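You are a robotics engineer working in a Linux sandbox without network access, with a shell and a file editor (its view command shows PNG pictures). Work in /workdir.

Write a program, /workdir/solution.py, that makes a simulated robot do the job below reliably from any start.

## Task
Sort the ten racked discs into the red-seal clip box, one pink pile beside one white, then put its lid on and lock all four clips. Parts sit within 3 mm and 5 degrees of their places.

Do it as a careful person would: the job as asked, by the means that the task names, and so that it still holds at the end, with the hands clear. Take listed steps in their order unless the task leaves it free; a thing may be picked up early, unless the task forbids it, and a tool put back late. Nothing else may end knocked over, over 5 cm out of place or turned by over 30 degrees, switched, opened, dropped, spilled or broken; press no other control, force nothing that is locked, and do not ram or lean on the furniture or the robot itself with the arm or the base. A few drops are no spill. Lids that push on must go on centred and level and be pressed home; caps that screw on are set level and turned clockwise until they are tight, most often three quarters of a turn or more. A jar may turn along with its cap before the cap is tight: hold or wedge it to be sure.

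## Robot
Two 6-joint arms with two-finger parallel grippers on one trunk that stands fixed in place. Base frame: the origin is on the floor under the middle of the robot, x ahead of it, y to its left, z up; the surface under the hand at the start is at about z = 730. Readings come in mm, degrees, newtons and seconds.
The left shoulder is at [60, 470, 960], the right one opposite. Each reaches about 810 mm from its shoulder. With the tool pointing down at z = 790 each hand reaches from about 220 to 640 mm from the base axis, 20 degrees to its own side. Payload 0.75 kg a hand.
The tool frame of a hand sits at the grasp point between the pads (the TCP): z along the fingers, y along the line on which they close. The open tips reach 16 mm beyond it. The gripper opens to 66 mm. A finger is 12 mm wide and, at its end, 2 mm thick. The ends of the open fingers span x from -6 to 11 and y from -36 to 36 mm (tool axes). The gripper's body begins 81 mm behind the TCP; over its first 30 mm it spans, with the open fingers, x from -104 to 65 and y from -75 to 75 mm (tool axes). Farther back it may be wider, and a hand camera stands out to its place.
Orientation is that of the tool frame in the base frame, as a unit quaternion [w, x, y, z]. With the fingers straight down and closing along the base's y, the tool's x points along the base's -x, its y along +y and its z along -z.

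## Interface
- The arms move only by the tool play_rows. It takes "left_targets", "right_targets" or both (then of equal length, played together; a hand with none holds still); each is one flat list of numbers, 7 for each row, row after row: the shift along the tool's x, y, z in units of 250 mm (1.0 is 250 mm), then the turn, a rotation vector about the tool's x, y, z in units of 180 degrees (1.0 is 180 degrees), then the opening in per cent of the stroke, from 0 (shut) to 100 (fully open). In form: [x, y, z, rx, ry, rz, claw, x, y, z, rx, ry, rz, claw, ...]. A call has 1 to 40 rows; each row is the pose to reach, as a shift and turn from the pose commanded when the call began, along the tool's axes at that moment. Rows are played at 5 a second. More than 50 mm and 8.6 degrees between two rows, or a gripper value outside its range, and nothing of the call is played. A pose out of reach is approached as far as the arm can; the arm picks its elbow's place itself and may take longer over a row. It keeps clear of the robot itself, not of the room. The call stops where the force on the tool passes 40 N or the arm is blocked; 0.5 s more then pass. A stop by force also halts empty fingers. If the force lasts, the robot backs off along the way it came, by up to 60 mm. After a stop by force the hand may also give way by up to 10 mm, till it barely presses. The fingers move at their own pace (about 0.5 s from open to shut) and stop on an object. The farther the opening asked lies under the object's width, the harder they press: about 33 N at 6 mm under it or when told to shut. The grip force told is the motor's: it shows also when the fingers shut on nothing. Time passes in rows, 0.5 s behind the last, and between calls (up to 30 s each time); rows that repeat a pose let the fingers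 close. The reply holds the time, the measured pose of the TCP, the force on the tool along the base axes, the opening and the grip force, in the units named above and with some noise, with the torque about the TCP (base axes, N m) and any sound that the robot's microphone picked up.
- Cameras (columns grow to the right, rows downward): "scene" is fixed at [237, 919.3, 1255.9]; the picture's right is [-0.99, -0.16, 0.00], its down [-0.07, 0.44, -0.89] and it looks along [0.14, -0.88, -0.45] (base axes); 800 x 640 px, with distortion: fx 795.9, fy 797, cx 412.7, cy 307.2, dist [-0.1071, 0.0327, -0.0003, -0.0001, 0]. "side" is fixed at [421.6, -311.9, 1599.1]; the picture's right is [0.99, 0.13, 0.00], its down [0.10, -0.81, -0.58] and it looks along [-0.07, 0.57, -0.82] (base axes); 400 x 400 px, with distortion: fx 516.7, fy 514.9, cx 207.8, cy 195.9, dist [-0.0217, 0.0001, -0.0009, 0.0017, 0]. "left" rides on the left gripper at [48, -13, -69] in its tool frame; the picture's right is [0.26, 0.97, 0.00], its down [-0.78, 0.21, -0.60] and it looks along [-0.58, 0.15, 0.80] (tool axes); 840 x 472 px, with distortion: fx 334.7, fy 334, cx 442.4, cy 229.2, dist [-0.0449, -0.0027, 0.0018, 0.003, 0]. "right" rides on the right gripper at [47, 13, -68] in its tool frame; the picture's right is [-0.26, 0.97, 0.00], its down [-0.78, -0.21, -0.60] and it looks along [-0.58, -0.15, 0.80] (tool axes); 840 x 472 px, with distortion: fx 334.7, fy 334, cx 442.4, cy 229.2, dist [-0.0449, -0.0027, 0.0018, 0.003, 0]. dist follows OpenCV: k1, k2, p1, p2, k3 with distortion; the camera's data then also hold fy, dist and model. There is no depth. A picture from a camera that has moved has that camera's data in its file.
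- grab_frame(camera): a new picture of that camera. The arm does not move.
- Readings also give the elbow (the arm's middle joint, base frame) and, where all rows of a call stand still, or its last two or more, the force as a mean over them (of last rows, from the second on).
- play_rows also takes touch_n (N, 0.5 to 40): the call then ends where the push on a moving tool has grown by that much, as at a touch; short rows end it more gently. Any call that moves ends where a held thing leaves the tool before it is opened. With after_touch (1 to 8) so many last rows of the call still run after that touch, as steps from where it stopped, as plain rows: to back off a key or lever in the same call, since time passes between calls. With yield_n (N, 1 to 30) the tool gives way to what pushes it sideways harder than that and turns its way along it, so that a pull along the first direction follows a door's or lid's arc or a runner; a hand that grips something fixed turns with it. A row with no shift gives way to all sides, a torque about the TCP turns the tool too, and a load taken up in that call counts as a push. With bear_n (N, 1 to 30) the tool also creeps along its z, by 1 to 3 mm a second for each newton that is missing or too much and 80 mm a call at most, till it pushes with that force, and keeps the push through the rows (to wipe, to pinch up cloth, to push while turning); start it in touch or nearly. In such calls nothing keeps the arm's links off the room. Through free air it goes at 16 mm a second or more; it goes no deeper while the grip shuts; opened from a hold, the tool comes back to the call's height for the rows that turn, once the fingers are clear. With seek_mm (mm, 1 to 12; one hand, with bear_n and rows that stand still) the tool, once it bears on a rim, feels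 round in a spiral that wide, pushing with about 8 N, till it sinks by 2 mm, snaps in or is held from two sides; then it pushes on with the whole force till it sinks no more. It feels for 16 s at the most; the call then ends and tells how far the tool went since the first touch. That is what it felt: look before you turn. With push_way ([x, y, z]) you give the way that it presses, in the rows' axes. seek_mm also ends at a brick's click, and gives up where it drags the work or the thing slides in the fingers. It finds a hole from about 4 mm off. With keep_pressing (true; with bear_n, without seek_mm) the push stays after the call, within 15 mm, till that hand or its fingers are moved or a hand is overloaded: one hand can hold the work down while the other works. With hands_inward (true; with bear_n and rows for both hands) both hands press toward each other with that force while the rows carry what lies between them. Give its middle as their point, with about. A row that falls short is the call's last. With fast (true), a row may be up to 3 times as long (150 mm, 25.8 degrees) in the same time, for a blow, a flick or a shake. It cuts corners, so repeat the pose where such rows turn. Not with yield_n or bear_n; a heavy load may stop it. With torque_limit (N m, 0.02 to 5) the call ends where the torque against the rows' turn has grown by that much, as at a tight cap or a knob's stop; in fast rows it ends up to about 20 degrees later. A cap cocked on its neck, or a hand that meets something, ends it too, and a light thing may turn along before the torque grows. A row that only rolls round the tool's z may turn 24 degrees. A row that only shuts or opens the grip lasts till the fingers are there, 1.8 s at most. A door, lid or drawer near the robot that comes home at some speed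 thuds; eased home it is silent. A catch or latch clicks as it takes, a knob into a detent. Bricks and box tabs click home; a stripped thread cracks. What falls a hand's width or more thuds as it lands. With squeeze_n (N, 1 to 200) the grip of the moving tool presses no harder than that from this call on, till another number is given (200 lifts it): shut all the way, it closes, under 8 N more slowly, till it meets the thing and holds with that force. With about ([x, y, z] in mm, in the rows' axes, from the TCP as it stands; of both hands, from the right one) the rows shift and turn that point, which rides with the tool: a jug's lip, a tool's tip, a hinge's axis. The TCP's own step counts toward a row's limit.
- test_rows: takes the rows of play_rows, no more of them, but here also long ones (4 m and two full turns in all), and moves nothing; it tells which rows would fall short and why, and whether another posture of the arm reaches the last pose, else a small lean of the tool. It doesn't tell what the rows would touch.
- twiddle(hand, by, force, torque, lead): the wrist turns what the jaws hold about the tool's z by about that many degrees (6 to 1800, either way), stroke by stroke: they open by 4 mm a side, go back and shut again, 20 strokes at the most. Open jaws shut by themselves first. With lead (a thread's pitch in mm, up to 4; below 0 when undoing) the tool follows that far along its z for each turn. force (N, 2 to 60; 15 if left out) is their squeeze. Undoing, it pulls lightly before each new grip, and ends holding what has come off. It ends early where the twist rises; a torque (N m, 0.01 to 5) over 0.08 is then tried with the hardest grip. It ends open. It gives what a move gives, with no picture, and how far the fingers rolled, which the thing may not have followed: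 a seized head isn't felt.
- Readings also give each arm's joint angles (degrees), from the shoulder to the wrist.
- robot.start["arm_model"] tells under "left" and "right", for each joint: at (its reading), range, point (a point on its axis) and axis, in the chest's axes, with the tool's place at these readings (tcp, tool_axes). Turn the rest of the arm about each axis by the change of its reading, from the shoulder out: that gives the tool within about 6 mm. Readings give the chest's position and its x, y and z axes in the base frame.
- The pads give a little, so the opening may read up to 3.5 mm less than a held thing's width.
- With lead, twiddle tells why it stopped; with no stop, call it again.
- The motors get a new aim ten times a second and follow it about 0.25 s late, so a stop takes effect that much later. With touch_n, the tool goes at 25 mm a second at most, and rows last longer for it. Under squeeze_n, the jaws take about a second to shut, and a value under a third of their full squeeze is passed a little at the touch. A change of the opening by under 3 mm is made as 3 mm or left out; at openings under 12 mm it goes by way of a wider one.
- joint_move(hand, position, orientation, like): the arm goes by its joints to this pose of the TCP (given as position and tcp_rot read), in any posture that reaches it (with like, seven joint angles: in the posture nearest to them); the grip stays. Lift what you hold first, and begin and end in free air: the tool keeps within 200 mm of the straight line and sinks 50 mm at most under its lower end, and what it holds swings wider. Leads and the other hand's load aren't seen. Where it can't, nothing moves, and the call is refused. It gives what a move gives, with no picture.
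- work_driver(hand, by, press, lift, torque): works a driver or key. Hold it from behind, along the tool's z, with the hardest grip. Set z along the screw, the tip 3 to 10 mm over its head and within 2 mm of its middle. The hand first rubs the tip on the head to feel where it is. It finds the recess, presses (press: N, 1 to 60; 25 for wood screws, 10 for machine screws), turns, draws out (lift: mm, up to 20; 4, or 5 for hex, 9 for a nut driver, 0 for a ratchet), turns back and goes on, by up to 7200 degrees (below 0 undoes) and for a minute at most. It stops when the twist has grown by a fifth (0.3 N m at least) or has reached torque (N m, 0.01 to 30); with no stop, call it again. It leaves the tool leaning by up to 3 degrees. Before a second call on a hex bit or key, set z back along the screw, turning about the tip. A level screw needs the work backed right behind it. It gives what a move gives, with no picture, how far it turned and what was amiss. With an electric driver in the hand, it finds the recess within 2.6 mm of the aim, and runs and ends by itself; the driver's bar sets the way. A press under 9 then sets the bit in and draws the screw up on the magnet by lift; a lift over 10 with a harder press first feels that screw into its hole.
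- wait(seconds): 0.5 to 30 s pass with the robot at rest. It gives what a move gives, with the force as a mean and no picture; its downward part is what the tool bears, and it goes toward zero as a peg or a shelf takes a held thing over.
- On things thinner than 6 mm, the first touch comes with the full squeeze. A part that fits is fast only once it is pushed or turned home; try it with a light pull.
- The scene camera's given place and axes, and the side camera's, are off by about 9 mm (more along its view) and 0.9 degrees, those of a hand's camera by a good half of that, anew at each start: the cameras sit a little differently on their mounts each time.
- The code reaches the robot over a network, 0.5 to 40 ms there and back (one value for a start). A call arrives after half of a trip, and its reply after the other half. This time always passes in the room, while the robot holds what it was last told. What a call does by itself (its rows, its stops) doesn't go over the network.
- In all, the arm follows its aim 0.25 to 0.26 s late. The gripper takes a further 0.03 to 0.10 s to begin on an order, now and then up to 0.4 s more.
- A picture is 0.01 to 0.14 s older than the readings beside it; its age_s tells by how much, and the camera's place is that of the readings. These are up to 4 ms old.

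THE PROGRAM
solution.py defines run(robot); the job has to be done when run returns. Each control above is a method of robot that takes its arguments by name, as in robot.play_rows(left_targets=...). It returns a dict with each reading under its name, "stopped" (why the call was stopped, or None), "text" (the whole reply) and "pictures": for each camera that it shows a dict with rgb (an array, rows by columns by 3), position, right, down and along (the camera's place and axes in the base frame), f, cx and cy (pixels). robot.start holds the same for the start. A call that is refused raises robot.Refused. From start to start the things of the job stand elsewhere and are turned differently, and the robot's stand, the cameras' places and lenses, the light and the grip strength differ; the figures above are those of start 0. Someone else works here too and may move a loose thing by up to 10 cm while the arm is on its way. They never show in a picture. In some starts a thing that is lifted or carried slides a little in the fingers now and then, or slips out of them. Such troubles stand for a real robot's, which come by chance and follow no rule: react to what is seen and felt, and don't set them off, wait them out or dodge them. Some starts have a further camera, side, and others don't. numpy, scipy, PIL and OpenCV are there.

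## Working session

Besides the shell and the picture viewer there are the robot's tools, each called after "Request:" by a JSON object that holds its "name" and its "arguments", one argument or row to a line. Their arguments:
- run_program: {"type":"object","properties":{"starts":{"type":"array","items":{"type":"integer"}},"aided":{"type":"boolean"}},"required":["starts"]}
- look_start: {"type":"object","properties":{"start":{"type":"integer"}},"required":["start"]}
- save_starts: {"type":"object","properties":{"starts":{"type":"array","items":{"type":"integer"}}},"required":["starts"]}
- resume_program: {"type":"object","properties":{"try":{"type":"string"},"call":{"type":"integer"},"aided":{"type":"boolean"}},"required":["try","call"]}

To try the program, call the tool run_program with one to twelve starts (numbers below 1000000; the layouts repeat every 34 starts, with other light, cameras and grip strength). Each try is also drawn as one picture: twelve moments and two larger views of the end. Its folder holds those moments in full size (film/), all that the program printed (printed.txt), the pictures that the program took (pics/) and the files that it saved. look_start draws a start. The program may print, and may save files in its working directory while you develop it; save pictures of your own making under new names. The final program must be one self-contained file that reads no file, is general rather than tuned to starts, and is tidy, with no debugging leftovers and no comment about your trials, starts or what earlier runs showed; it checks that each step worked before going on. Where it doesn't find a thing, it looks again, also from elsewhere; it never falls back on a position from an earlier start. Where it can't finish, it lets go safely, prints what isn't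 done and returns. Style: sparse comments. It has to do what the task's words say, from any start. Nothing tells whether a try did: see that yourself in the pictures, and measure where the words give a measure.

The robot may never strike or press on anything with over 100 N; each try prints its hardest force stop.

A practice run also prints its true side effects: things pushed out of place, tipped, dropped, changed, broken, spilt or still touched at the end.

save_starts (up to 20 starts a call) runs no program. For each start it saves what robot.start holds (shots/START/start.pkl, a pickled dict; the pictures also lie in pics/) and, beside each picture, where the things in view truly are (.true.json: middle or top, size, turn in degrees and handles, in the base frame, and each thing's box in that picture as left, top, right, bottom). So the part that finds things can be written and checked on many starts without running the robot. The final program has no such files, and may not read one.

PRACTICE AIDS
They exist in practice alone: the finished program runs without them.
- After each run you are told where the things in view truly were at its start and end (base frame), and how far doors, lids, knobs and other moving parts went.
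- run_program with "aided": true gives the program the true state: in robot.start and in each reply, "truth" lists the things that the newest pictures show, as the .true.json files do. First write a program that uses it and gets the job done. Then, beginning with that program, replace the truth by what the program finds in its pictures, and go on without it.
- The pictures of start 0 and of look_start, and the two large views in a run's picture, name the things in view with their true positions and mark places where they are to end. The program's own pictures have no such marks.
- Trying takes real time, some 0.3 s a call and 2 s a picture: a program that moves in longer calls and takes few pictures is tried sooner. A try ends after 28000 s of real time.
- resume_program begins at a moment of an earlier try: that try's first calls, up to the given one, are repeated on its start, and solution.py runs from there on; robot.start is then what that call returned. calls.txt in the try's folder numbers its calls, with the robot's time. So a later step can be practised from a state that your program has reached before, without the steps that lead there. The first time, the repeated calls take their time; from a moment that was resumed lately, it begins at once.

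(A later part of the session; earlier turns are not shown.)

```bash
cd /workdir; ls dev dev/src; wc -l dev/src/*; cat dev/src/30_world.py
```

```text
dev:
a1.py
a10.py
a2.py
a3.py
a4.py
a5.py
a6.py
a7.py
a8.py
a9.py
aid.py
armerr.pkl
base0.py
clipaid.py
clipstat.py
clipstat2.py
cliptab.py
cyc.py
discs.py
e1.py
e10.py
e11.py
e12.py
e13.py
e14.py
e15.py
e16.py
e17.py
e18.py
e19.py
e2.py
e20.py
e21.py
e22.py
e23.py
e24.py
e3.py
e4.py
e5.py
e6.py
e7.py
e8.py
e9.py
finger.pkl
full.py
jolt.py
kraw.py
kst.py
kstat.py
lay.py
lg.sh
lidlog.sh
load.py
m.png
m1.png
mc.sh
mk.sh
mont.py
mounts.pkl
old
p1.py
p10.py
p11.py
p12.py
p13.py
p14.py
p2.py
p3.py
p4.py
p5.py
p6.py
p7.py
p8.py
p9.py
phase.py
piles.py
plot.py
rep.py
res.py
seat.py
smoke.py
src
src_bak_ctx10
src_bak_ctx11
src_bak_ctx12
src_bak_ctx13
src_bak_ctx14
src_bak_ctx5
src_bak_ctx8
src_bak_ctx9
sub.py
summ.py
sumr.py
sweep.py
t1.py
t_113.py
t_131.py
t_bad.py
t_bench.py
t_f.py
t_fin.py
t_flaps.py
t_force.py
t_haze.py
t_haze2.py
t_jolt.py
t_jolt2.py
t_lays.py
t_lays2.py
t_lean.py
t_let.py
t_mount.py
t_mount2.py
t_mount3.py
t_mount4.py
t_p10.py
t_plan.py
t_plan2.py
t_rack.py
t_rackfp.py
t_rackfp2.py
t_sc.py
t_sc2.py
t_search.py
t_seat.py
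t_slid.py
t_slip.py
t_slip2.py
t_survey.py
t_tight.py
t_wall.py
t_wall2.py
t_wall3.py
t_wall4.py
t_wall5.py
t_wall6.py
tile.py
vis0.py

dev/src:
00_head.py
10_vision.py
20_arm.py
30_world.py
40_plan.py
50_robot.py
60_job.py
  119 dev/src/00_head.py
  309 dev/src/10_vision.py
  131 dev/src/20_arm.py
  360 dev/src/30_world.py
  159 dev/src/40_plan.py
  158 dev/src/50_robot.py
  848 dev/src/60_job.py
 2084 total


# ------------------------------------------------------------------- world

RESTING = np.array([1, 1, 0.01, 0.01, 0.01, 0.6])
SLIDING = {"disc": np.array([5, 0.2, 7, 0.3, 0, 0.3]), "lid": np.array([4, 4, 4, 4, 4, 3])}
FACE = np.vstack([circle(r, n) for r, n in ((8, 5), (16, 10), (23, 14), (29, 18))])


class Thing:
    """Something whose pose is tracked, relative to the base, to a tool or to another thing."""

    def __init__(self, kind):
        self.kind = kind
        self.parent = self.local = None
        self.height = TABLE + (LID_ON_BLOCK if kind == "lid" else 0)
        self.share = self.weakest = 0.0
        self.count = self.visible = self.misses = 0
        self.tracked = True
        self.slid = np.zeros(3)

    @property
    def pose(self):
        return self.local if self.parent is None else self.parent.pose @ self.local


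class Disc:
    """One of the ten discs, with the colour seen on it so far."""

    def __init__(self, rack, slot):
        self.rack, self.slot, self.seat = rack, slot, shift(0, slot, DISC_IN_RACK)
        self.red = self.weight = 0.0
        self.tried = []

    def drawn(self, height):
        """Its pose when drawn this far out of the slot, rolled toward the rack's middle so that it cannot jam."""
        roll = np.sign(self.slot) * min(0.7 + 0.4 * height, 9)
        return self.rack.pose @ shift(0, self.slot, RACK[2]) @ spin(roll, 0, 0) @ up(DISC_IN_RACK - RACK[2] + height)

    @property
    def colour(self):
        return "pink" if self.red > 0.1 * self.weight else "white"


class World:
    """A Kalman filter over the arms' errors, the cameras and the things."""

    def __init__(self, arms, scene):
        self.arms = arms
        self.racks = [Thing("rack"), Thing("rack")]
        self.box, self.lid = Thing("box"), Thing("lid")
        self.disc = Thing("disc")
        self.piles = {"pink": Thing("disc"), "white": Thing("disc")}
        self.wall = Thing("wall")
        self.wall.local, self.wall.tracked, self.wall_score = shift(530, 0, TABLE), False, 0
        self.loose = [*self.racks, self.box, self.lid]
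        self.things = [*self.loose, self.disc, *self.piles.values(), self.wall]
        self.cameras = {name: Thing("camera") for name in (*SIDES, "scene")}
        self.racked = [Disc(rack, slot) for rack in self.racks for slot in SLOTS]
        self.current = None
        self.block_pose = None
        self.block, first = {}, 0
        for key in [*arms.values(), *self.cameras.values(), *self.things]:
            self.block[key] = slice(first, first + (len(ARM_DOUBT) if isinstance(key, Arm) else 6))
            first = self.block[key].stop
        self.cover = np.zeros((first, first))
        for side, arm in arms.items():
            self.doubt(arm, ARM_DOUBT)
            self.place(self.cameras[side], arm.given_mount, np.zeros(6), arm)
        self.place(self.cameras["scene"], scene.given, (7, 7, 14, 0.8, 0.8, 0.8))

    def doubt(self, key, sigma):
        self.cover[self.block[key], self.block[key]] += np.diag(np.square(sigma))

    def place(self, thing, local, sigma=np.zeros(6), parent=None):
        thing.local, thing.parent = local, parent
        self.cover[self.block[thing]] = self.cover[:, self.block[thing]] = 0
        self.doubt(thing, sigma)

    def travelled(self, arm, angles):
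        """The part of a joint's error that varies with posture is forgotten as the joint turns."""
        keep = np.exp(-abs(angles) / 25)
        fade = np.ones(len(self.cover))
        fade[self.block[arm]][15:] = keep
        self.cover *= np.outer(fade, fade)
        self.doubt(arm, np.r_[np.zeros(15), REST_DOUBT * np.sqrt(1 - keep ** 2)])
        arm.error[15:] *= keep

    def frame(self, key, state, known):
        """The pose of a tool or thing at this state, and its change with the state."""
        if key not in known:
            block, slope = self.block[key], np.zeros((6, len(state)))
            if isinstance(key, Arm):
                T, slope[:, block] = key.locate(state[block])
            else:
                T, slope[:, block] = key.local @ twist(state[block]), np.eye(6)
                if key.parent is not None:
                    above, moves = self.frame(key.parent, state, known)
                    T, slope = above @ T, slope + adjoint(T) @ moves
            known[key] = T, slope
        return known[key]

    def predict(self, view):
        view.pose = self.cameras[view.name].pose

    def standing(self):
        """The discs outside the box whose places are known, with their poses."""
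        found = [(d, d.rack.pose @ d.seat) for d in self.racked
                 if d.rack.local is not None and d is not self.current]
        return found + [(self.current, self.disc.pose)] if self.current else found

    def drop_disc(self):
        self.current = self.disc.parent = self.disc.local = None

    def hidden(self, eye, P, thing=None):
        hidden = np.zeros(len(P), bool)
        for _, T in self.standing():
            hidden |= behind_disc(T, eye, P)
        if isinstance(self.lid.parent, Arm) and thing is not self.lid:
            hidden |= behind_lid(self.lid.pose, eye, P)
        return hidden

    def outline(self, view, thing):
        T, eye = thing.pose, view.pose[:3, 3]
        edges = OUTLINES[thing.kind](apply(inv(T), eye))
        P = apply(T, edges.points)
        hidden = self.hidden(eye, P, thing)
        if thing.parent in self.racks:
            hidden |= P[:, 2] < TABLE + RACK[2] + 3
        return edges.only(~hidden)

    def fit(self, view, things, guess=True):
        """Fits the state to a picture, and notes for each thing how well it agrees."""
        outlines = {thing: self.outline(view, thing) for thing in things}
        outlines = {thing: edges for thing, edges in outlines.items() if len(edges.points)}
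        for thing in things:
            thing.share, thing.count, thing.visible = 0.0, 0, 0

        # Each outline may also be a little off in this picture alone.
        n = len(self.cover)
        slack = [0.15 + 0.001 * norm(thing.pose[:3, 3] - view.pose[:3, 3]) for thing in outlines]
        prior = block_diag(self.cover, np.diag(np.square(np.outer(slack, (1, 1, 2, 0.7, 0.7, 0.5)).ravel())))

        def matches(state, reach):
            known, pairs = {}, []
            camera, slope = self.frame(self.cameras[view.name], state, known)
            for i, (thing, edges) in enumerate(outlines.items()):
                own = slice(n + 6 * i, n + 6 * i + 6)
                T, moves = self.frame(thing, state, known)
                match = Match(view, edges, inv(camera) @ T @ twist(state[own]), reach)
                J = match.by_camera @ slope + match.by_thing @ moves
                J[:, own] = match.by_thing
                pairs.append((match, J))
            return pairs

        zero = np.zeros(len(prior))
        if not outlines:
            return zero, self.cover
        state, spread = gamble(matches, prior, zero) if guess else (zero, 9)
        tries = [settle(matches, prior, state, spread)]
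        for _ in range(3 if spread > 10 else 0):
            if agreement(tries[-1][2])[0] > 0.85:
                break
            again = gamble(matches, prior, tries[-1][0] * RNG.integers(2))[0]
            tries.append(settle(matches, prior, again, spread))
        state, cover, pairs = max(tries, key=lambda t: agreement(t[2])[1])
        for thing, (match, _) in zip(outlines, pairs):
            thing.count, thing.visible = int(match.good.sum()), int(match.visible.sum())
            thing.share = thing.count / max(thing.visible, 1)
            thing.weakest = match.weakest(match.side)
            if thing.kind != "disc":
                # A thing that has slid along one of its sides still fits that side.
                thing.share = min(thing.share, 1.4 * match.weakest(match.side % 2))
        return state[:n], cover[:n, :n]

    def update(self, view, things=None):
        """Takes in a picture. Things that do not lie on its edges are left out; returns the others."""
        things = [t for t in things or self.things if t.local is not None and t.tracked]
        for thing in things:
            if thing.parent is None:
                self.doubt(thing, 0.12 * RESTING)
        while things:
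            state, cover = self.fit(view, things)
            bad = [t for t in things if t.share < 0.55 and t.count]
            if not bad:
                self.accept(state, cover)
                break
            things.remove(min(bad, key=lambda t: t.share))
        self.predict(view)
        return [t for t in things if t.count >= (10 if t.kind == "disc" else 16)]

    def accept(self, state, cover):
        self.cover = (cover + cover.T) / 2
        for key, block in self.block.items():
            if isinstance(key, Arm):
                key.error += state[block]
            elif key.local is not None:
                key.local = key.local @ twist(state[block])

    def read_colours(self, view, seen):
        eye, grey = view.pose[:3, 3], np.median(view.channels["red"][::4, ::4])
        for disc, T in self.standing():
            if (self.disc if disc is self.current else disc.rack) not in seen:
                continue
            P = apply(T, FACE)
            keep = view.shows(view.pixels(P)) & ~self.hidden(eye, P) & (P[:, 2] > TABLE + RACK[2] + 6)
            if keep.sum() >= 6 and view.breadth(T) > 9:
                weight = keep.mean() * min(view.breadth(T), 40)
                disc.red += weight * np.clip(view.median("red", P[keep]) - grey, -0.05, 0.25)
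                disc.weight += weight

    def follow_slide(self, view, thing):
        """Seeks a held thing that may have slid in the fingers. Returns whether it was found."""
        before = self.cover.copy()
        self.doubt(thing, SLIDING[thing.kind])
        state, cover = self.fit(view, [thing])
        found = thing.share > 0.78 and thing.count >= 15
        if thing is self.disc:
            # The box's rim can pass for the edge of a disc that sits higher, but a disc only slides downward.
            move = thing.pose[:3, :3] @ state[self.block[thing]][:3]
            found = found and norm(move) > 3.5 and move[2] < 0
        self.cover = before
        if found:
            self.accept(state, cover)
        return found

    def find(self, view, thing, near=None, heights=None):
        """Looks for a thing all over the table, or near a pose. Returns whether it was found."""
        before, best = (thing.local, self.cover.copy(), thing.count, thing.visible), None
        heights = [thing.height] if heights is None else heights
        for T in [T for height in heights for T in candidates(view, thing.kind, height, near)]:
            if before[0] is not None and T[:, 0] @ before[0][:, 0] < 0:
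                T = T @ spin(0, 0, 180)
            if any(overlap(thing.kind, T, t) for t in self.loose if t is not thing):
                continue
            askew = T[2, 3] > TABLE + BOX[2]
            self.place(thing, T, (60, 60, 2, 1.5, 1.5, 20) if askew else (60, 60, 0.3, 0.1, 0.1, 20))
            state, cover = self.fit(view, [thing], guess=False)
            enough = thing.count >= 66
            if thing.kind == "rack":
                enough = thing.count >= 52 and thing.weakest > 0.55 and self.shows_discs(view, thing, state, near is None)
            if enough and thing.share > 0.7 and (best is None or thing.count * thing.share > best[0]):
                best = (thing.count * thing.share, T, state, cover, thing.count, thing.visible)
        if best is None:
            thing.local, self.cover, thing.count, thing.visible = before
            return False
        _, thing.local, state, cover, thing.count, thing.visible = best
        thing.height = thing.local[2, 3]
        for disc in self.racked:
            if disc.rack is thing and near is None:
                disc.red = disc.weight = 0.0
        self.accept(state, cover)
        self.predict(view)
        return True

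    def shows_discs(self, view, rack, state, needed):
        """Whether the rack's discs stand out from its wood at this state. A wooden floor has none."""
        camera, T = (self.frame(key, state, {})[0] for key in (self.cameras[view.name], rack))
        T = view.pose @ inv(camera) @ T
        discs = [T @ disc.seat for disc in self.racked if disc.rack is rack]
        top = view.median("wood", apply(T, grid((-36, 36), range(-85, 86, 10), (RACK[2],))))
        faces = [view.median("wood", apply(D, FACE[FACE[:, 2] > -5])) for D in discs if view.breadth(D) > 5]
        faces = [face for face in faces if face is not None]
        return top is not None and len(faces) >= needed * min(2, len(discs)) and all(face < 0.75 * top for face in faces)

    def find_wall(self, view):
        """Takes the wall's place from this picture if it shows there better than in any before."""
        score, T = table_edge(view, self.lid.pose)
        if score > max(self.wall_score, 4):
            # The wall shares the errors of the lid, beside which it was seen.
            wall, lid, A = self.block[self.wall], self.block[self.lid], adjoint(inv(self.lid.pose) @ T)
            self.cover[wall] = A @ self.cover[lid]
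            self.cover[:, wall] = self.cover[:, lid] @ A.T
            self.wall.local, self.wall_score = T, score


def overlap(kind, T, other):
    """Whether a thing at T would lie well inside another."""
    if other.local is None or other.parent is not None or not other.tracked or T[2, 3] > TABLE + BOX[2]:
        return False
    size = {"rack": RACK[:2], "box": BOX[:2], "lid": LID}
    inner = grid((-0.7, -0.35, 0, 0.35, 0.7), (-0.7, 0, 0.7), (0,)) * (*size[kind], 1)
    return bool((abs(apply(inv(other.pose) @ T, inner)[:, :2]) < size[other.kind] - 5).all(1).any())


def candidates(view, kind, height, near=None, count=6):
    """The poses at which a thing's rectangle best fits the picture as laid out on the table."""
    cell = 2.0
    middle, half = ((430, 110), 235) if near is None else (near[:2, 3], 125)
    axis = (np.arange(2 * half + 1) - half) * cell
    gx, gy = np.meshgrid(axis, axis)
    channel, heights, size = {"rack": ("wood", (0, RACK[2]), RACK[:2]), "box": ("light", (57.5,), (77, 49.5)),
                              "lid": ("red", (0,), (76.6, 49.3))}[kind]
    layers = []
    for z in heights:
        uv = view.pixels(np.stack([gx + middle[0], gy + middle[1], 0 * gx + height + z], -1))
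        layer = cv2.GaussianBlur(sample(view.channels[channel], uv), (0, 0), 0.7)
        layers.append(np.where(view.shows(uv), layer / view.floor[channel], np.nan).astype(np.float32))
    peaks = []
    for yaw in range(0, 180, 3):
        R = about("z", yaw)[:2, :2]
        warp = np.c_[R, half - R @ (half, half)]
        maps = [cv2.warpAffine(m, warp, m.shape, flags=cv2.INTER_LINEAR | cv2.WARP_INVERSE_MAP,
                               borderValue=np.nan) for m in layers]
        eye = R.T @ (view.pose[:2, 3] - middle)
        score = 0
        for k, sign in itertools.product((0, 1), (1, -1)):
            if kind == "rack":
                low, high = (np.roll(m, 2 * sign, 1 - k) - np.roll(m, -2 * sign, 1 - k) for m in maps)
                edge = np.where((eye[k] - (gx, gy)[k]) * sign > 0, low, high) / 6
            else:
                edge = (maps[0] - np.maximum(np.roll(maps[0], 3, 1 - k), np.roll(maps[0], -3, 1 - k))) / 2
            edge = np.nan_to_num(np.clip(edge, -0.3, 1))
            length = int(2 * (size[1 - k] - 8) / cell) | 1
            line = cv2.blur(edge, (1, length) if k == 0 else (length, 1))
            line = cv2.dilate(line, np.ones((1, 3) if k == 0 else (3, 1)))
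            score = score + np.roll(line, -sign * round(size[k] / cell), 1 - k)
        for _ in range(3):
            row, col = np.unravel_index(score.argmax(), score.shape)
            peaks.append((score[row, col], *(R @ (axis[col], axis[row]) + middle), yaw))
            score[max(row - 12, 0):row + 13, max(col - 12, 0):col + 13] = -9
    kept = []
    for _, x, y, yaw in sorted(peaks, reverse=True):
        again = any(np.hypot(x - a, y - b) < 20 and abs((yaw - c + 90) % 180 - 90) < 20 for a, b, c in kept)
        if 180 < x < 720 and not again and len(kept) < count:
            kept.append((x, y, yaw))
    poses = [level(x, y, height, yaw) for x, y, yaw in kept]
    # The edge of a disc can pass for the end of its rack.
    return poses + [T @ shift(0, y, 0) for T in poses[:2] for y in (-18, 18) if kind == "rack"]


def table_edge(view, lid):
    """How clearly the grey table meets the lighter, warmer wall behind the lid, and the frame of that edge."""
    xs, found = np.arange(42, 240, 2.0), []
    P = grid(xs, np.arange(-380, 381, 8.0), (0,))
    for yaw in np.arange(-3, 3.1, 0.5):
        T = level(*lid[:2, 3], TABLE, yaw)
        uv = view.pixels(apply(T, P)).reshape(len(xs), -1, 2)
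        clear = view.shows(uv) & ~behind_lid(lid, view.pose[:3, 3], apply(T, P)).reshape(len(xs), -1)
        tint = sample(view.channels["light"], uv) + 5 * sample(view.channels["wood"], uv)
        score = (np.clip(tint[4:] - tint[:-4], -0.4, 0.4) * clear[4:] * clear[:-4]).sum(1)
        score = np.convolve(score, np.ones(3) / 3, "same")
        found.append((score.max(), T @ shift(xs[2 + score.argmax()], 0, 0)))
    return max(found, key=lambda edge: edge[0])


def flap_haze(view, lid, k, wall):
    """How much lighter than the table it is where flap k would stand out; None if the picture cannot tell."""
    F = lid @ spin(0, 0, 90 * k) @ shift(HINGE[k % 2], 0, 1)
    eye = apply(inv(F), view.pose[:3, 3])
    P = grid((7, 10, 13, 26, 29, 32), np.linspace(-0.7, 0.7, 11) * FLAP_HALF[k % 2], (0,))
    rays = apply(F, P) - view.pose[:3, 3]
    behind = (view.pose[0, 3] + rays[:, 0] / rays[:, 2] * (TABLE - view.pose[2, 3])).reshape(6, 11)
    uv = view.pixels(apply(F, P)).reshape(6, 11, 2)
    light, wood = (sample(view.channels[name], uv) for name in ("light", "wood"))
    usable = (view.shows(uv) & (behind > TABLE_EDGE) & (behind < wall[0, 3] - 15)).all(0)
    usable &= (np.ptp(wood, axis=0) < 0.1) & (np.ptp(light[3:], axis=0) < 0.15)
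    if eye[0] > 0.15 * eye[2] or usable.sum() < 5:
        return None
    return np.median((light[:3].min(0) - light[3:].mean(0))[usable])
```

```bash
cd /workdir; cat dev/src/60_job.py | head -420
```

```text
# ------------------------------------------------------------------- grips

BITE = 18.0
PICKING, LOOSE, LOWERING, PINCHING = 20.0, 9.0, 28.0, 26.0
FLAP_ARC = ((12, -12), (9.5, -14), (7, -15.5), (5, -16.5), (3, -17.5), (1, -18))
FLAP_LEFT = 4, -4
LEANING = np.array([2.2, 1.2, 0.8, 2.0, 0.01, 1.5])
CLIP_TRIES = 4
SURVEY = (("left", 430, 230), ("left", 440, 60), ("left", 360, 20), ("left", 360, 200),
          ("right", 430, -70), ("right", 400, 50))
SLIDES = sorted(grid((-37, -30, -22, -12, -5, 0, 5, 12, 22, 30, 37, 46, 56), (-18, 0, 18), (0,)), key=norm)[1:]
PICKS = list(itertools.product((0, 180), range(-70, 71, 10)))
CORNERS = grid((-1, 1), (-1, 1))
PILE_END = {"pink": 0, "white": 180}
PILE_SIDES = (("pink", 1), ("white", -1), ("white", 1), ("pink", -1))


def disc_grip(D, flip, lean):
    return D @ spin(0, 0, flip) @ spin(0, lean, 0) @ up(DISC_R - BITE) @ DOWN @ shift(*-TIP)


def leaning(pile, way, tilt):
    """The frame at the top of a disc that stands on the pile's edge, by the end wall if way is 0.

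    Its z runs down the disc, and its y out of the upper face.
    """
    return pile @ spin(0, 0, way) @ shift(DISC_R - 0.8, 0, 0) @ spin(0, -tilt, 0) @ up(2 * DISC_R) @ spin(0, 0, -90) @ DOWN


def disc_release(pile, height, way, tilt, flip):
    return leaning(pile @ shift(-1.5 - 0.15 * height, 0, height), way, tilt) @ up(DISC_R - 2.5) @ spin(0, 0, flip)


def blade(colour, side, lean, flip, out, height):
    """The pose, in the box's frame, of a disc that stands on edge beside a pile."""
    foot = spin(0, 0, PILE_END[colour]) @ shift(PILE_X - 2, side * (DISC_R + DISC_T / 2 + 0.9 + out), BOX_FLOOR - 0.5 + height)
    return foot @ spin(4 * side, 0, 0) @ up(DISC_R) @ spin(0, lean, 0) @ spin(0, 0, flip) @ DOWN


def letting_down(pile, slope, way, tilt, flip, opening=LOWERING, bite=8):
    """The tool's pose at which the disc's top rests on the lower finger at this slope."""
    top = pose(leaning(pile, way, tilt)[:3, :3], leaning(pile, way, 90 - slope)[:3, 3])
    return top @ shift(0, opening / 2 + 1, bite) @ spin(0, 0, flip) @ shift(*-TIP)


def lid_grip(end, side, flip, lean):
    """A pinch across a corner of the lid's ridge, in the lid's frame, with the outer finger the lower."""
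    corner = level(72.8 * end, 45.3 * side, 4.8 * abs(np.sin(np.radians(lean))) - 2.0, np.degrees(np.arctan2(side, end)))
    return corner @ spin(0, 7, 0) @ spin(0, 0, flip) @ DOWN @ spin(0, lean, 0) @ shift(*-TIP)


def perched(corner):
    """The lid just over the box and a little short of its seat, so that this corner falls outside the flange."""
    return shift(*2 * corner, 6) @ spin(-0.8 * corner[1], 0.6 * corner[0], 0)


def shoving(corner, flip, roll, lean, depth):
    """The pose, in the lid's frame, at which the shut fingers have pushed a corner inward by this depth."""
    touch = level(*corner * (LID - 4.3), -2.5, np.degrees(np.arctan2(corner[1], corner[0])))
    return touch @ shift(4.5 - depth, 0, 0) @ spin(0, roll, 0) @ spin(0, 0, flip) @ DOWN @ spin(0, lean, 0) @ shift(*-TIP)


def straddle(k, outer, inner, along, flip, lean):
    """The tool's pose in the lid's frame, and its opening, with one tip on the lid and one on flap k.

    The tips' places are measured outward from the flap's hinge.
    """
    out, down = outer[0] - inner, -2 - outer[1]
    middle = shift(HINGE[k % 2] + inner + out / 2, along, -2 - down / 2)
    roll = spin(0, np.degrees(np.arctan2(down, out)), 0) @ up(4.8 * abs(np.sin(np.radians(lean))))
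    tool = spin(0, 0, flip) @ DOWN @ spin(0, lean, 0) @ shift(*-TIP)
    return spin(0, 0, 90 * k) @ middle @ roll @ tool, np.hypot(out, down)


# --------------------------------------------------------------------- job

class Job(Body):
    """The job as a series of steps, each chosen from the state that the last one left."""

    def __init__(self, robot):
        super().__init__(robot)
        self.uncalibrated = list(self.arms.values())
        self.counts = {"pink": 0, "white": 0}
        self.astray = []
        self.rough, self.passes = list(PILE_SIDES), 0
        self.open_clips = {0, 1, 2, 3}
        self.tries = [0] * 4
        self.lid_laid = self.lid_on = self.inspected = False
        self.last = self.arms["left"]

    def next_step(self):
        world = self.world
        if self.uncalibrated:
            return self.calibrate
        if self.lost:
            return self.survey
        if isinstance(world.disc.parent, Arm):
            return self.square_pile if self.rough and self.passes < 12 and not world.racked else self.lay_disc
        if world.racked:
            return self.next_disc
        if isinstance(world.lid.parent, Arm):
            return self.lay_lid
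        if not self.lid_on:
            return self.seat_lid if self.lid_laid or self.snaps else self.pick_lid
        if any(self.tries[k] < CLIP_TRIES for k in self.open_clips):
            return self.lock_clip
        return None if self.inspected else self.inspect

    def progress(self):
        return sum(self.counts.values()) + self.lid_on - len(self.open_clips)

    def work(self):
        best, idle, troubles = self.progress(), 0, 0
        while self.next_step() and idle < 24 and troubles < 9:
            try:
                self.next_step()()
            except Trouble as trouble:
                print("Trying again:", trouble)
                troubles += 1
                self.withdraw()
            idle += 1
            if self.progress() > best:
                best, idle, troubles = self.progress(), 0, 0
            for arm in self.arms.values():
                arm.whim = 3.0 * troubles
        self.finish()

    def finish(self):
        for arm in sorted(self.arms.values(), key=lambda arm: not self.held(arm)):
            for step in (self.set_down, self.park):
                with contextlib.suppress(Trouble):
                    step(arm)
        missing = 2 * len(SLOTS) - sum(self.counts.values())
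        if missing:
            print(f"Not done: {missing} of the discs are not on their piles.")
        for colour in self.astray:
            print(f"Perhaps not done: the {colour} pile was not seen lying in its place.")
        if not self.lid_on:
            print("Not done: the lid is not on the box.")
        if self.open_clips:
            print(f"Not done: {len(self.open_clips)} of the clips are not locked.")

    def set_down(self, arm):
        """Lowers what the hand still holds to a free spot on the table and lets it go."""
        held, options = self.held(arm), []
        if not held:
            return
        for x, y, yaw, flip in grid(range(260, 561, 60), range(-300, 481, 60), range(0, 360, 90), (0, 180)):
            spot = level(x, y, TABLE, yaw)
            T = (spot @ up(10) if held.kind == "lid" else disc_release(spot, 2, 0, 40, flip)) @ inv(held.local)
            options.append((0, [T, up(70) @ T], T))
        best = choose(arm, self.room(arm), options, PINCHING, need=1, ample=2)
        if not best:
            raise Trouble("there is no free spot on the table")
        self.travel(arm, up(70) @ best[1])
        self.straight(arm, best[1], step=6)
        self.grip(arm, PINCHING)
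        self.world.place(held, held.pose)
        self.rise(arm, 70)

    def withdraw(self):
        world = self.world
        for arm in self.arms.values():
            if arm.pose[2, 3] < 950:
                with contextlib.suppress(Trouble):
                    self.rise(arm, 50, step=10)
        if isinstance(world.disc.parent, Arm):
            world.doubt(world.box, 6 * RESTING)
            self.rough = list(PILE_SIDES)
        else:
            world.drop_disc()

    # Finding things

    def calibrate(self):
        """Finds how a hand's camera sits, from its own fingers against the wall."""
        arm = self.uncalibrated[0]
        best = 0, arm.given_mount
        for y, tilt, roll in ((300, 35, 0), (200, 45, 30), (380, 25, -30)):
            self.go(arm, shift(380, y * np.sign(arm.shoulder[1]), 1050) @ DOWN @ spin(0, -tilt, 0) @ spin(0, 0, roll))
            shots = []
            for opening in (22, 44, 66):
                self.grip(arm, opening, 4)
                shots.append((View(arm.side, self.robot.grab_frame(camera=arm.side)["pictures"][arm.side]), arm.opening))
            mount, share = fit_mount(shots, arm.given_mount)
            best = max(best, (share, mount), key=lambda fit: fit[0])
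            if share > 0.92:
                break
        self.world.place(self.world.cameras[arm.side], best[1], parent=arm)
        self.uncalibrated.remove(arm)

    def look(self, arm):
        """Takes a picture, and seeks what is no longer in its place. Returns the things seen."""
        world, view = self.world, self.picture(arm.side)
        held = self.held(arm)
        if held:
            world.doubt(held, 0.03 * SLIDING[held.kind])
        seen = world.update(view)
        if held is world.lid and held not in seen and world.follow_slide(view, held):
            seen.append(held)
        if held is world.disc and world.box in seen:
            self.watch_disc()
        for thing in (world.lid, *world.racks, world.box):
            if thing.parent is None and thing.tracked:
                if thing not in seen and self.seek(view, thing):
                    seen.append(thing)
                thing.misses = 0 if thing in seen else thing.misses + (thing.visible >= 40)
        world.read_colours(view, seen)
        self.view = view
        return seen

    def watch_disc(self):
        """The hand sees its disc edge on, so it takes the scene camera to show a slide in the fingers."""
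        world, T = self.world, self.world.disc.pose
        if abs(unit(world.cameras["scene"].pose[:3, 3] - T[:3, 3]) @ T[:3, 1]) > 0.25:
            view = self.picture("scene")
            if len(world.update(view, world.loose)) >= 2:
                world.follow_slide(view, world.disc)

    def seek(self, view, thing):
        """Looks for a thing near its last place and, in a survey, all over the table."""
        world = self.world
        if thing.local is None:
            return (thing is world.lid or world.lid.local is not None) and world.find(view, thing)
        if self.lost and thing is world.lid and not self.lid_on and world.block_pose is not None:
            found = world.find(view, thing, heights=TABLE + np.array([LID_ON_TABLE, LID_ON_BLOCK, LID_ON_BOX]))
            if found and thing.height > TABLE + BOX[2]:
                self.cover_box(thing.pose)
            return found
        if (thing.visible >= 50 or self.lost) and world.find(view, thing, thing.pose):
            return True
        return self.lost and thing.misses >= 2 and world.find(view, thing)

    def viewpoint(self, arm, target, distance, R, opening, tried=()):
        """A free pose, turned about as by R, from which the hand's camera looks down on the target."""
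        world, options = self.world, []
        aside = -0.6 * np.sign(world.lid.local[1, 3]) if world.lid.parent is arm else 0
        for tilt, yaw in itertools.product(grid(*[(-30, -15, 0, 15, 30)] * 2, (0,)), range(0, 360, 30)):
            T = sighting(turn(tilt) @ turn(yaw * Z) @ R, world.cameras[arm.side].local, target, distance, aside)
            slant = np.degrees(np.arccos(np.clip(-T[2, 2], -1, 1)))
            cost = norm(tilt) / 10 + min(yaw, 360 - yaw) / 10 + max(slant - 15, 0) / 4
            options.append((cost + 15 * sum(gap(T, old)[1] < 45 for old in tried), [T], T))
        best = choose(arm, self.room(arm), options, max(arm.opening, opening or 0), need=8, ample=20)

    def survey(self):
        """Looks over the whole table with both hands."""
        world, seen = self.world, set()
        wanted = {world.box, world.lid, *(disc.rack for disc in world.racked)}
        for distance, yaw in ((420, 0), (360, 30), (450, -30)):
            for side, x, y in SURVEY:
                arm = self.arms[side]
                opening = None if self.held(arm) else STROKE
                T = self.viewpoint(arm, (x, y, TABLE), distance, turn(yaw * Z) @ DOWN[:3, :3], opening)
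                if T is not None:
                    self.travel(arm, T, opening)
                    now = self.look(arm)
                    seen.update(now)
                    if world.block_pose is None and world.lid in now:
                        world.find_wall(self.view)
            if all(thing in seen and thing.misses < 2 for thing in wanted if thing.parent is None and thing.tracked):
                break
        else:
            raise Trouble("not everything was found on the table")
        self.lost = False
        if world.block_pose is None:
            world.block_pose = world.lid.pose @ up(-LID_ON_BLOCK)
            if not world.wall_score:
                world.place(world.wall, shift(world.lid.pose[0, 3] + 75, 0, TABLE))

    def sight(self, arm, thing, R, opening=None):
        """Looks at a thing from above with the tool turned about as by R; if need be, from other places."""
        tried = []
        for distance in (220, 290, 360, 260):
            target = thing.pose[:3, 3] + (BOX[2] if thing is self.world.box else 0) * Z
            T = self.viewpoint(arm, target, distance, R, opening, tried)
            if T is not None:
                tried.append(T)
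                self.travel(arm, T, opening)
                seen = self.look(arm)
                if thing in seen and thing.count >= 35:
                    return seen
        self.lost = True
        raise Trouble(f"the {thing.kind} is not where it was")

    def arrive(self, arm, goal, thing, opening=None, sign=None):
        """Travels to goal(), over a thing, and makes sure that the thing, or a sign of it, is still there."""
        aimed = goal()
        self.travel(arm, aimed, opening)
        if (sign or thing) not in self.look(arm):
            self.sight(arm, thing, aimed[:3, :3])
            if gap(aimed, goal())[0] < 15:
                self.travel(arm, goal())
                self.look(arm)
        if gap(aimed, goal())[0] >= 15:
            raise Trouble(f"the {thing.kind} has moved")

    def approach(self, arm, goal, heights, wanted=()):
        """Comes down to goal(0) in stages, and corrects the aim from a picture at each."""
        for height in heights:
            self.straight(arm, goal(height), step=10)
            self.nudge(arm, goal(height), within=1.2, tries=2)
            aimed, seen = goal(height), self.look(arm)
            count, visible = (sum(thing.count for thing in wanted), sum(thing.visible for thing in wanted))
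            if not set(wanted) & set(seen) and count < 0.8 * visible:
                raise Trouble(f"the {wanted[0].kind} was lost from sight")
            if gap(aimed, goal(height))[0] > 8:
                raise Trouble("the aim has shifted")
        self.nudge(arm, goal(heights[-1]))

    # Making room

    def best_arm(self, room, options, opening, thing):
        """The arm that is best placed for one of the options, and that option's plan."""
        choices = [(best[0] + 4 * (arm is not self.last), arm, best[1])
                   for arm in self.arms.values() if (best := choose(arm, room, options, opening))]
        if not choices:
            raise Trouble(f"no arm reaches the {thing.kind}")
        _, self.last, plan = min(choices, key=lambda choice: choice[0])
        return self.last, plan

    def least_move(self, thing, reachable):
        """A short move of a thing over the table after which reachable() holds."""
        start = thing.local
        for needed in SLIDES:
            move = needed + 4 * unit(needed)
            thing.local = shift(*move) @ start
            allowed = (thing is self.world.lid or norm(thing.slid + move) < 45) and not crowded(self.world, thing)
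            thing.local = shift(*needed) @ start
            helps = allowed and reachable()
            thing.local = start
            if helps:
                return move
        raise Trouble(f"no arm reaches far enough at the {thing.kind}")

    def check_move(self, arm, thing, move):
        """Sees how far a thing has gone that the hand was to move."""
        start = thing.pose
        self.world.place(thing, shift(*move) @ start, 6 * RESTING)
        self.sight(arm, thing, arm.pose[:3, :3])
        thing.slid += thing.pose[:3, 3] - start[:3, 3]

    def drag(self, arm, disc, plan):
        """Draws a rack along by one of its discs, to where the others are within reach."""
        world, rack = self.world, disc.rack
        move = self.least_move(rack, lambda: self.plan_pick(arm, Room(world), disc, [plan]) and self.within_reach(rack))
        self.reach_disc(arm, disc, plan)
        with contextlib.suppress(Trouble):
            self.grip(arm, 0, 4)
            self.straight(arm, shift(*move + Z) @ arm.pose, step=3, rest=2)
        self.grip(arm, PICKING)
        world.drop_disc()
        self.rise(arm, 55, step=9)
        self.check_move(arm, rack, move)

    def press_on(self, thing, move):
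        """Presses both fingertips on top of a thing, and slides it over the table by this move."""
        world = self.world
        spots = [(0, 0, -2)] if thing is world.lid else [(0, y, RACK[2]) for y in (-18, 18, -54, 54)]
        grips = [level(*spot, yaw) @ DOWN @ shift(*-TIP) for spot in spots for yaw in range(0, 360, 30)]
        options = [(0, [thing.pose @ G, shift(*move) @ thing.pose @ G, up(45) @ thing.pose @ G], G) for G in grips]
        room = Room(world, [world.lid, world.box] if thing is world.lid else [thing])
        arm, grip = self.best_arm(room, options, 40, thing)
        self.arrive(arm, lambda: up(45) @ thing.pose @ grip, thing, 40)
        self.straight(arm, up(24) @ thing.pose @ grip, step=8)
        stages = [(height * Z, 0 * Z) for height in (16, 7)] + [(0 * Z, -14 * Z)]
        stages += [(share * move, -14 * Z + 5.5 * unit(move)) for share in np.linspace(0, 1, 3 + int(norm(move) / 5))]
        commands = [arm.bearing(shift(*way) @ thing.pose @ grip, force) for way, force in stages]
        self.push(arm, commands, [40] * len(commands))
        self.lift_off(arm, [up(height) @ arm.pose for height in (10, 25, 50)])
        self.check_move(arm, thing, move)

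    # Discs

    def pile_frame(self, colour):
        """The frame on top of a pile, with x toward its end of the box."""
        return spin(0, 0, PILE_END[colour]) @ shift(PILE_X, 0, BOX_FLOOR + DISC_PITCH * self.counts[colour])

    def plan_pick(self, arm, room, disc, plans=PICKS):
        options, seated, drawn = [], disc.drawn(0), up(45) @ disc.drawn(30)
        for flip, lean in plans:
            G = disc_grip(seated, flip, lean)
            # Leaning backward, the hand's camera looks out over the rack.
            cost = abs(lean) / 15 + max(abs(lean) - 40, 0) / 6 + max(-30 - lean, 0) / 2
            cost += 15 * disc.tried.count((arm, flip))
            options.append((cost, [G, up(75) @ G, disc_grip(drawn, flip, lean)], (flip, lean)))
        return choose(arm, room, options, PICKING, need=3)

    def plan_lay(self, arm, colour, held):
        pile, options = self.world.box.pose @ self.pile_frame(colour), []
        for plan in itertools.product((0, -15, 15, -30, 30), range(0, 41, 8), (0, 180)):
            poses = [disc_release(pile, h, *plan) @ inv(held) for h in (75, 0)]
            poses += [letting_down(pile, slope, *plan) for slope in (63 - plan[1], 16)]
            options.append((abs(plan[0]) / 3 + abs(plan[1] - 26) / 6, poses, plan))
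        return choose(arm, Room(self.world), options, (2, 6, LOWERING, LOWERING), need=2, ample=7)

    def plan_discs(self):
        """The best way to each racked disc that is within reach, as (cost, arm, disc, plan), the easiest first."""
        world, choices, room = self.world, [], Room(self.world)
        lays = {(arm, colour): self.plan_lay(arm, colour, shift(*TIP + (DISC_R - BITE) * Z))
                for arm in self.arms.values() for colour in self.counts}
        for disc in world.racked:
            ways = []
            for arm in self.arms.values():
                pick, lay = self.plan_pick(arm, room, disc), lays[arm, disc.colour]
                if pick:
                    ways.append((pick[0] + (lay[0] if lay else 30) + 4 * (arm is not self.last), arm, disc, pick[1]))
            choices += sorted(ways, key=lambda way: way[0])[:1]
        return sorted(choices, key=lambda choice: choice[0])

    def within_reach(self, rack):
        room = Room(self.world)
        return all(any(self.plan_pick(arm, room, disc) for arm in self.arms.values())
                   for disc in self.world.racked if disc.rack is rack)

    def take_disc(self, arm):
        self.grip(arm, 0, 4)
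        centre = (inv(arm.pose) @ self.world.disc.pose)[:3, 3] * (1, 0, 1)
```

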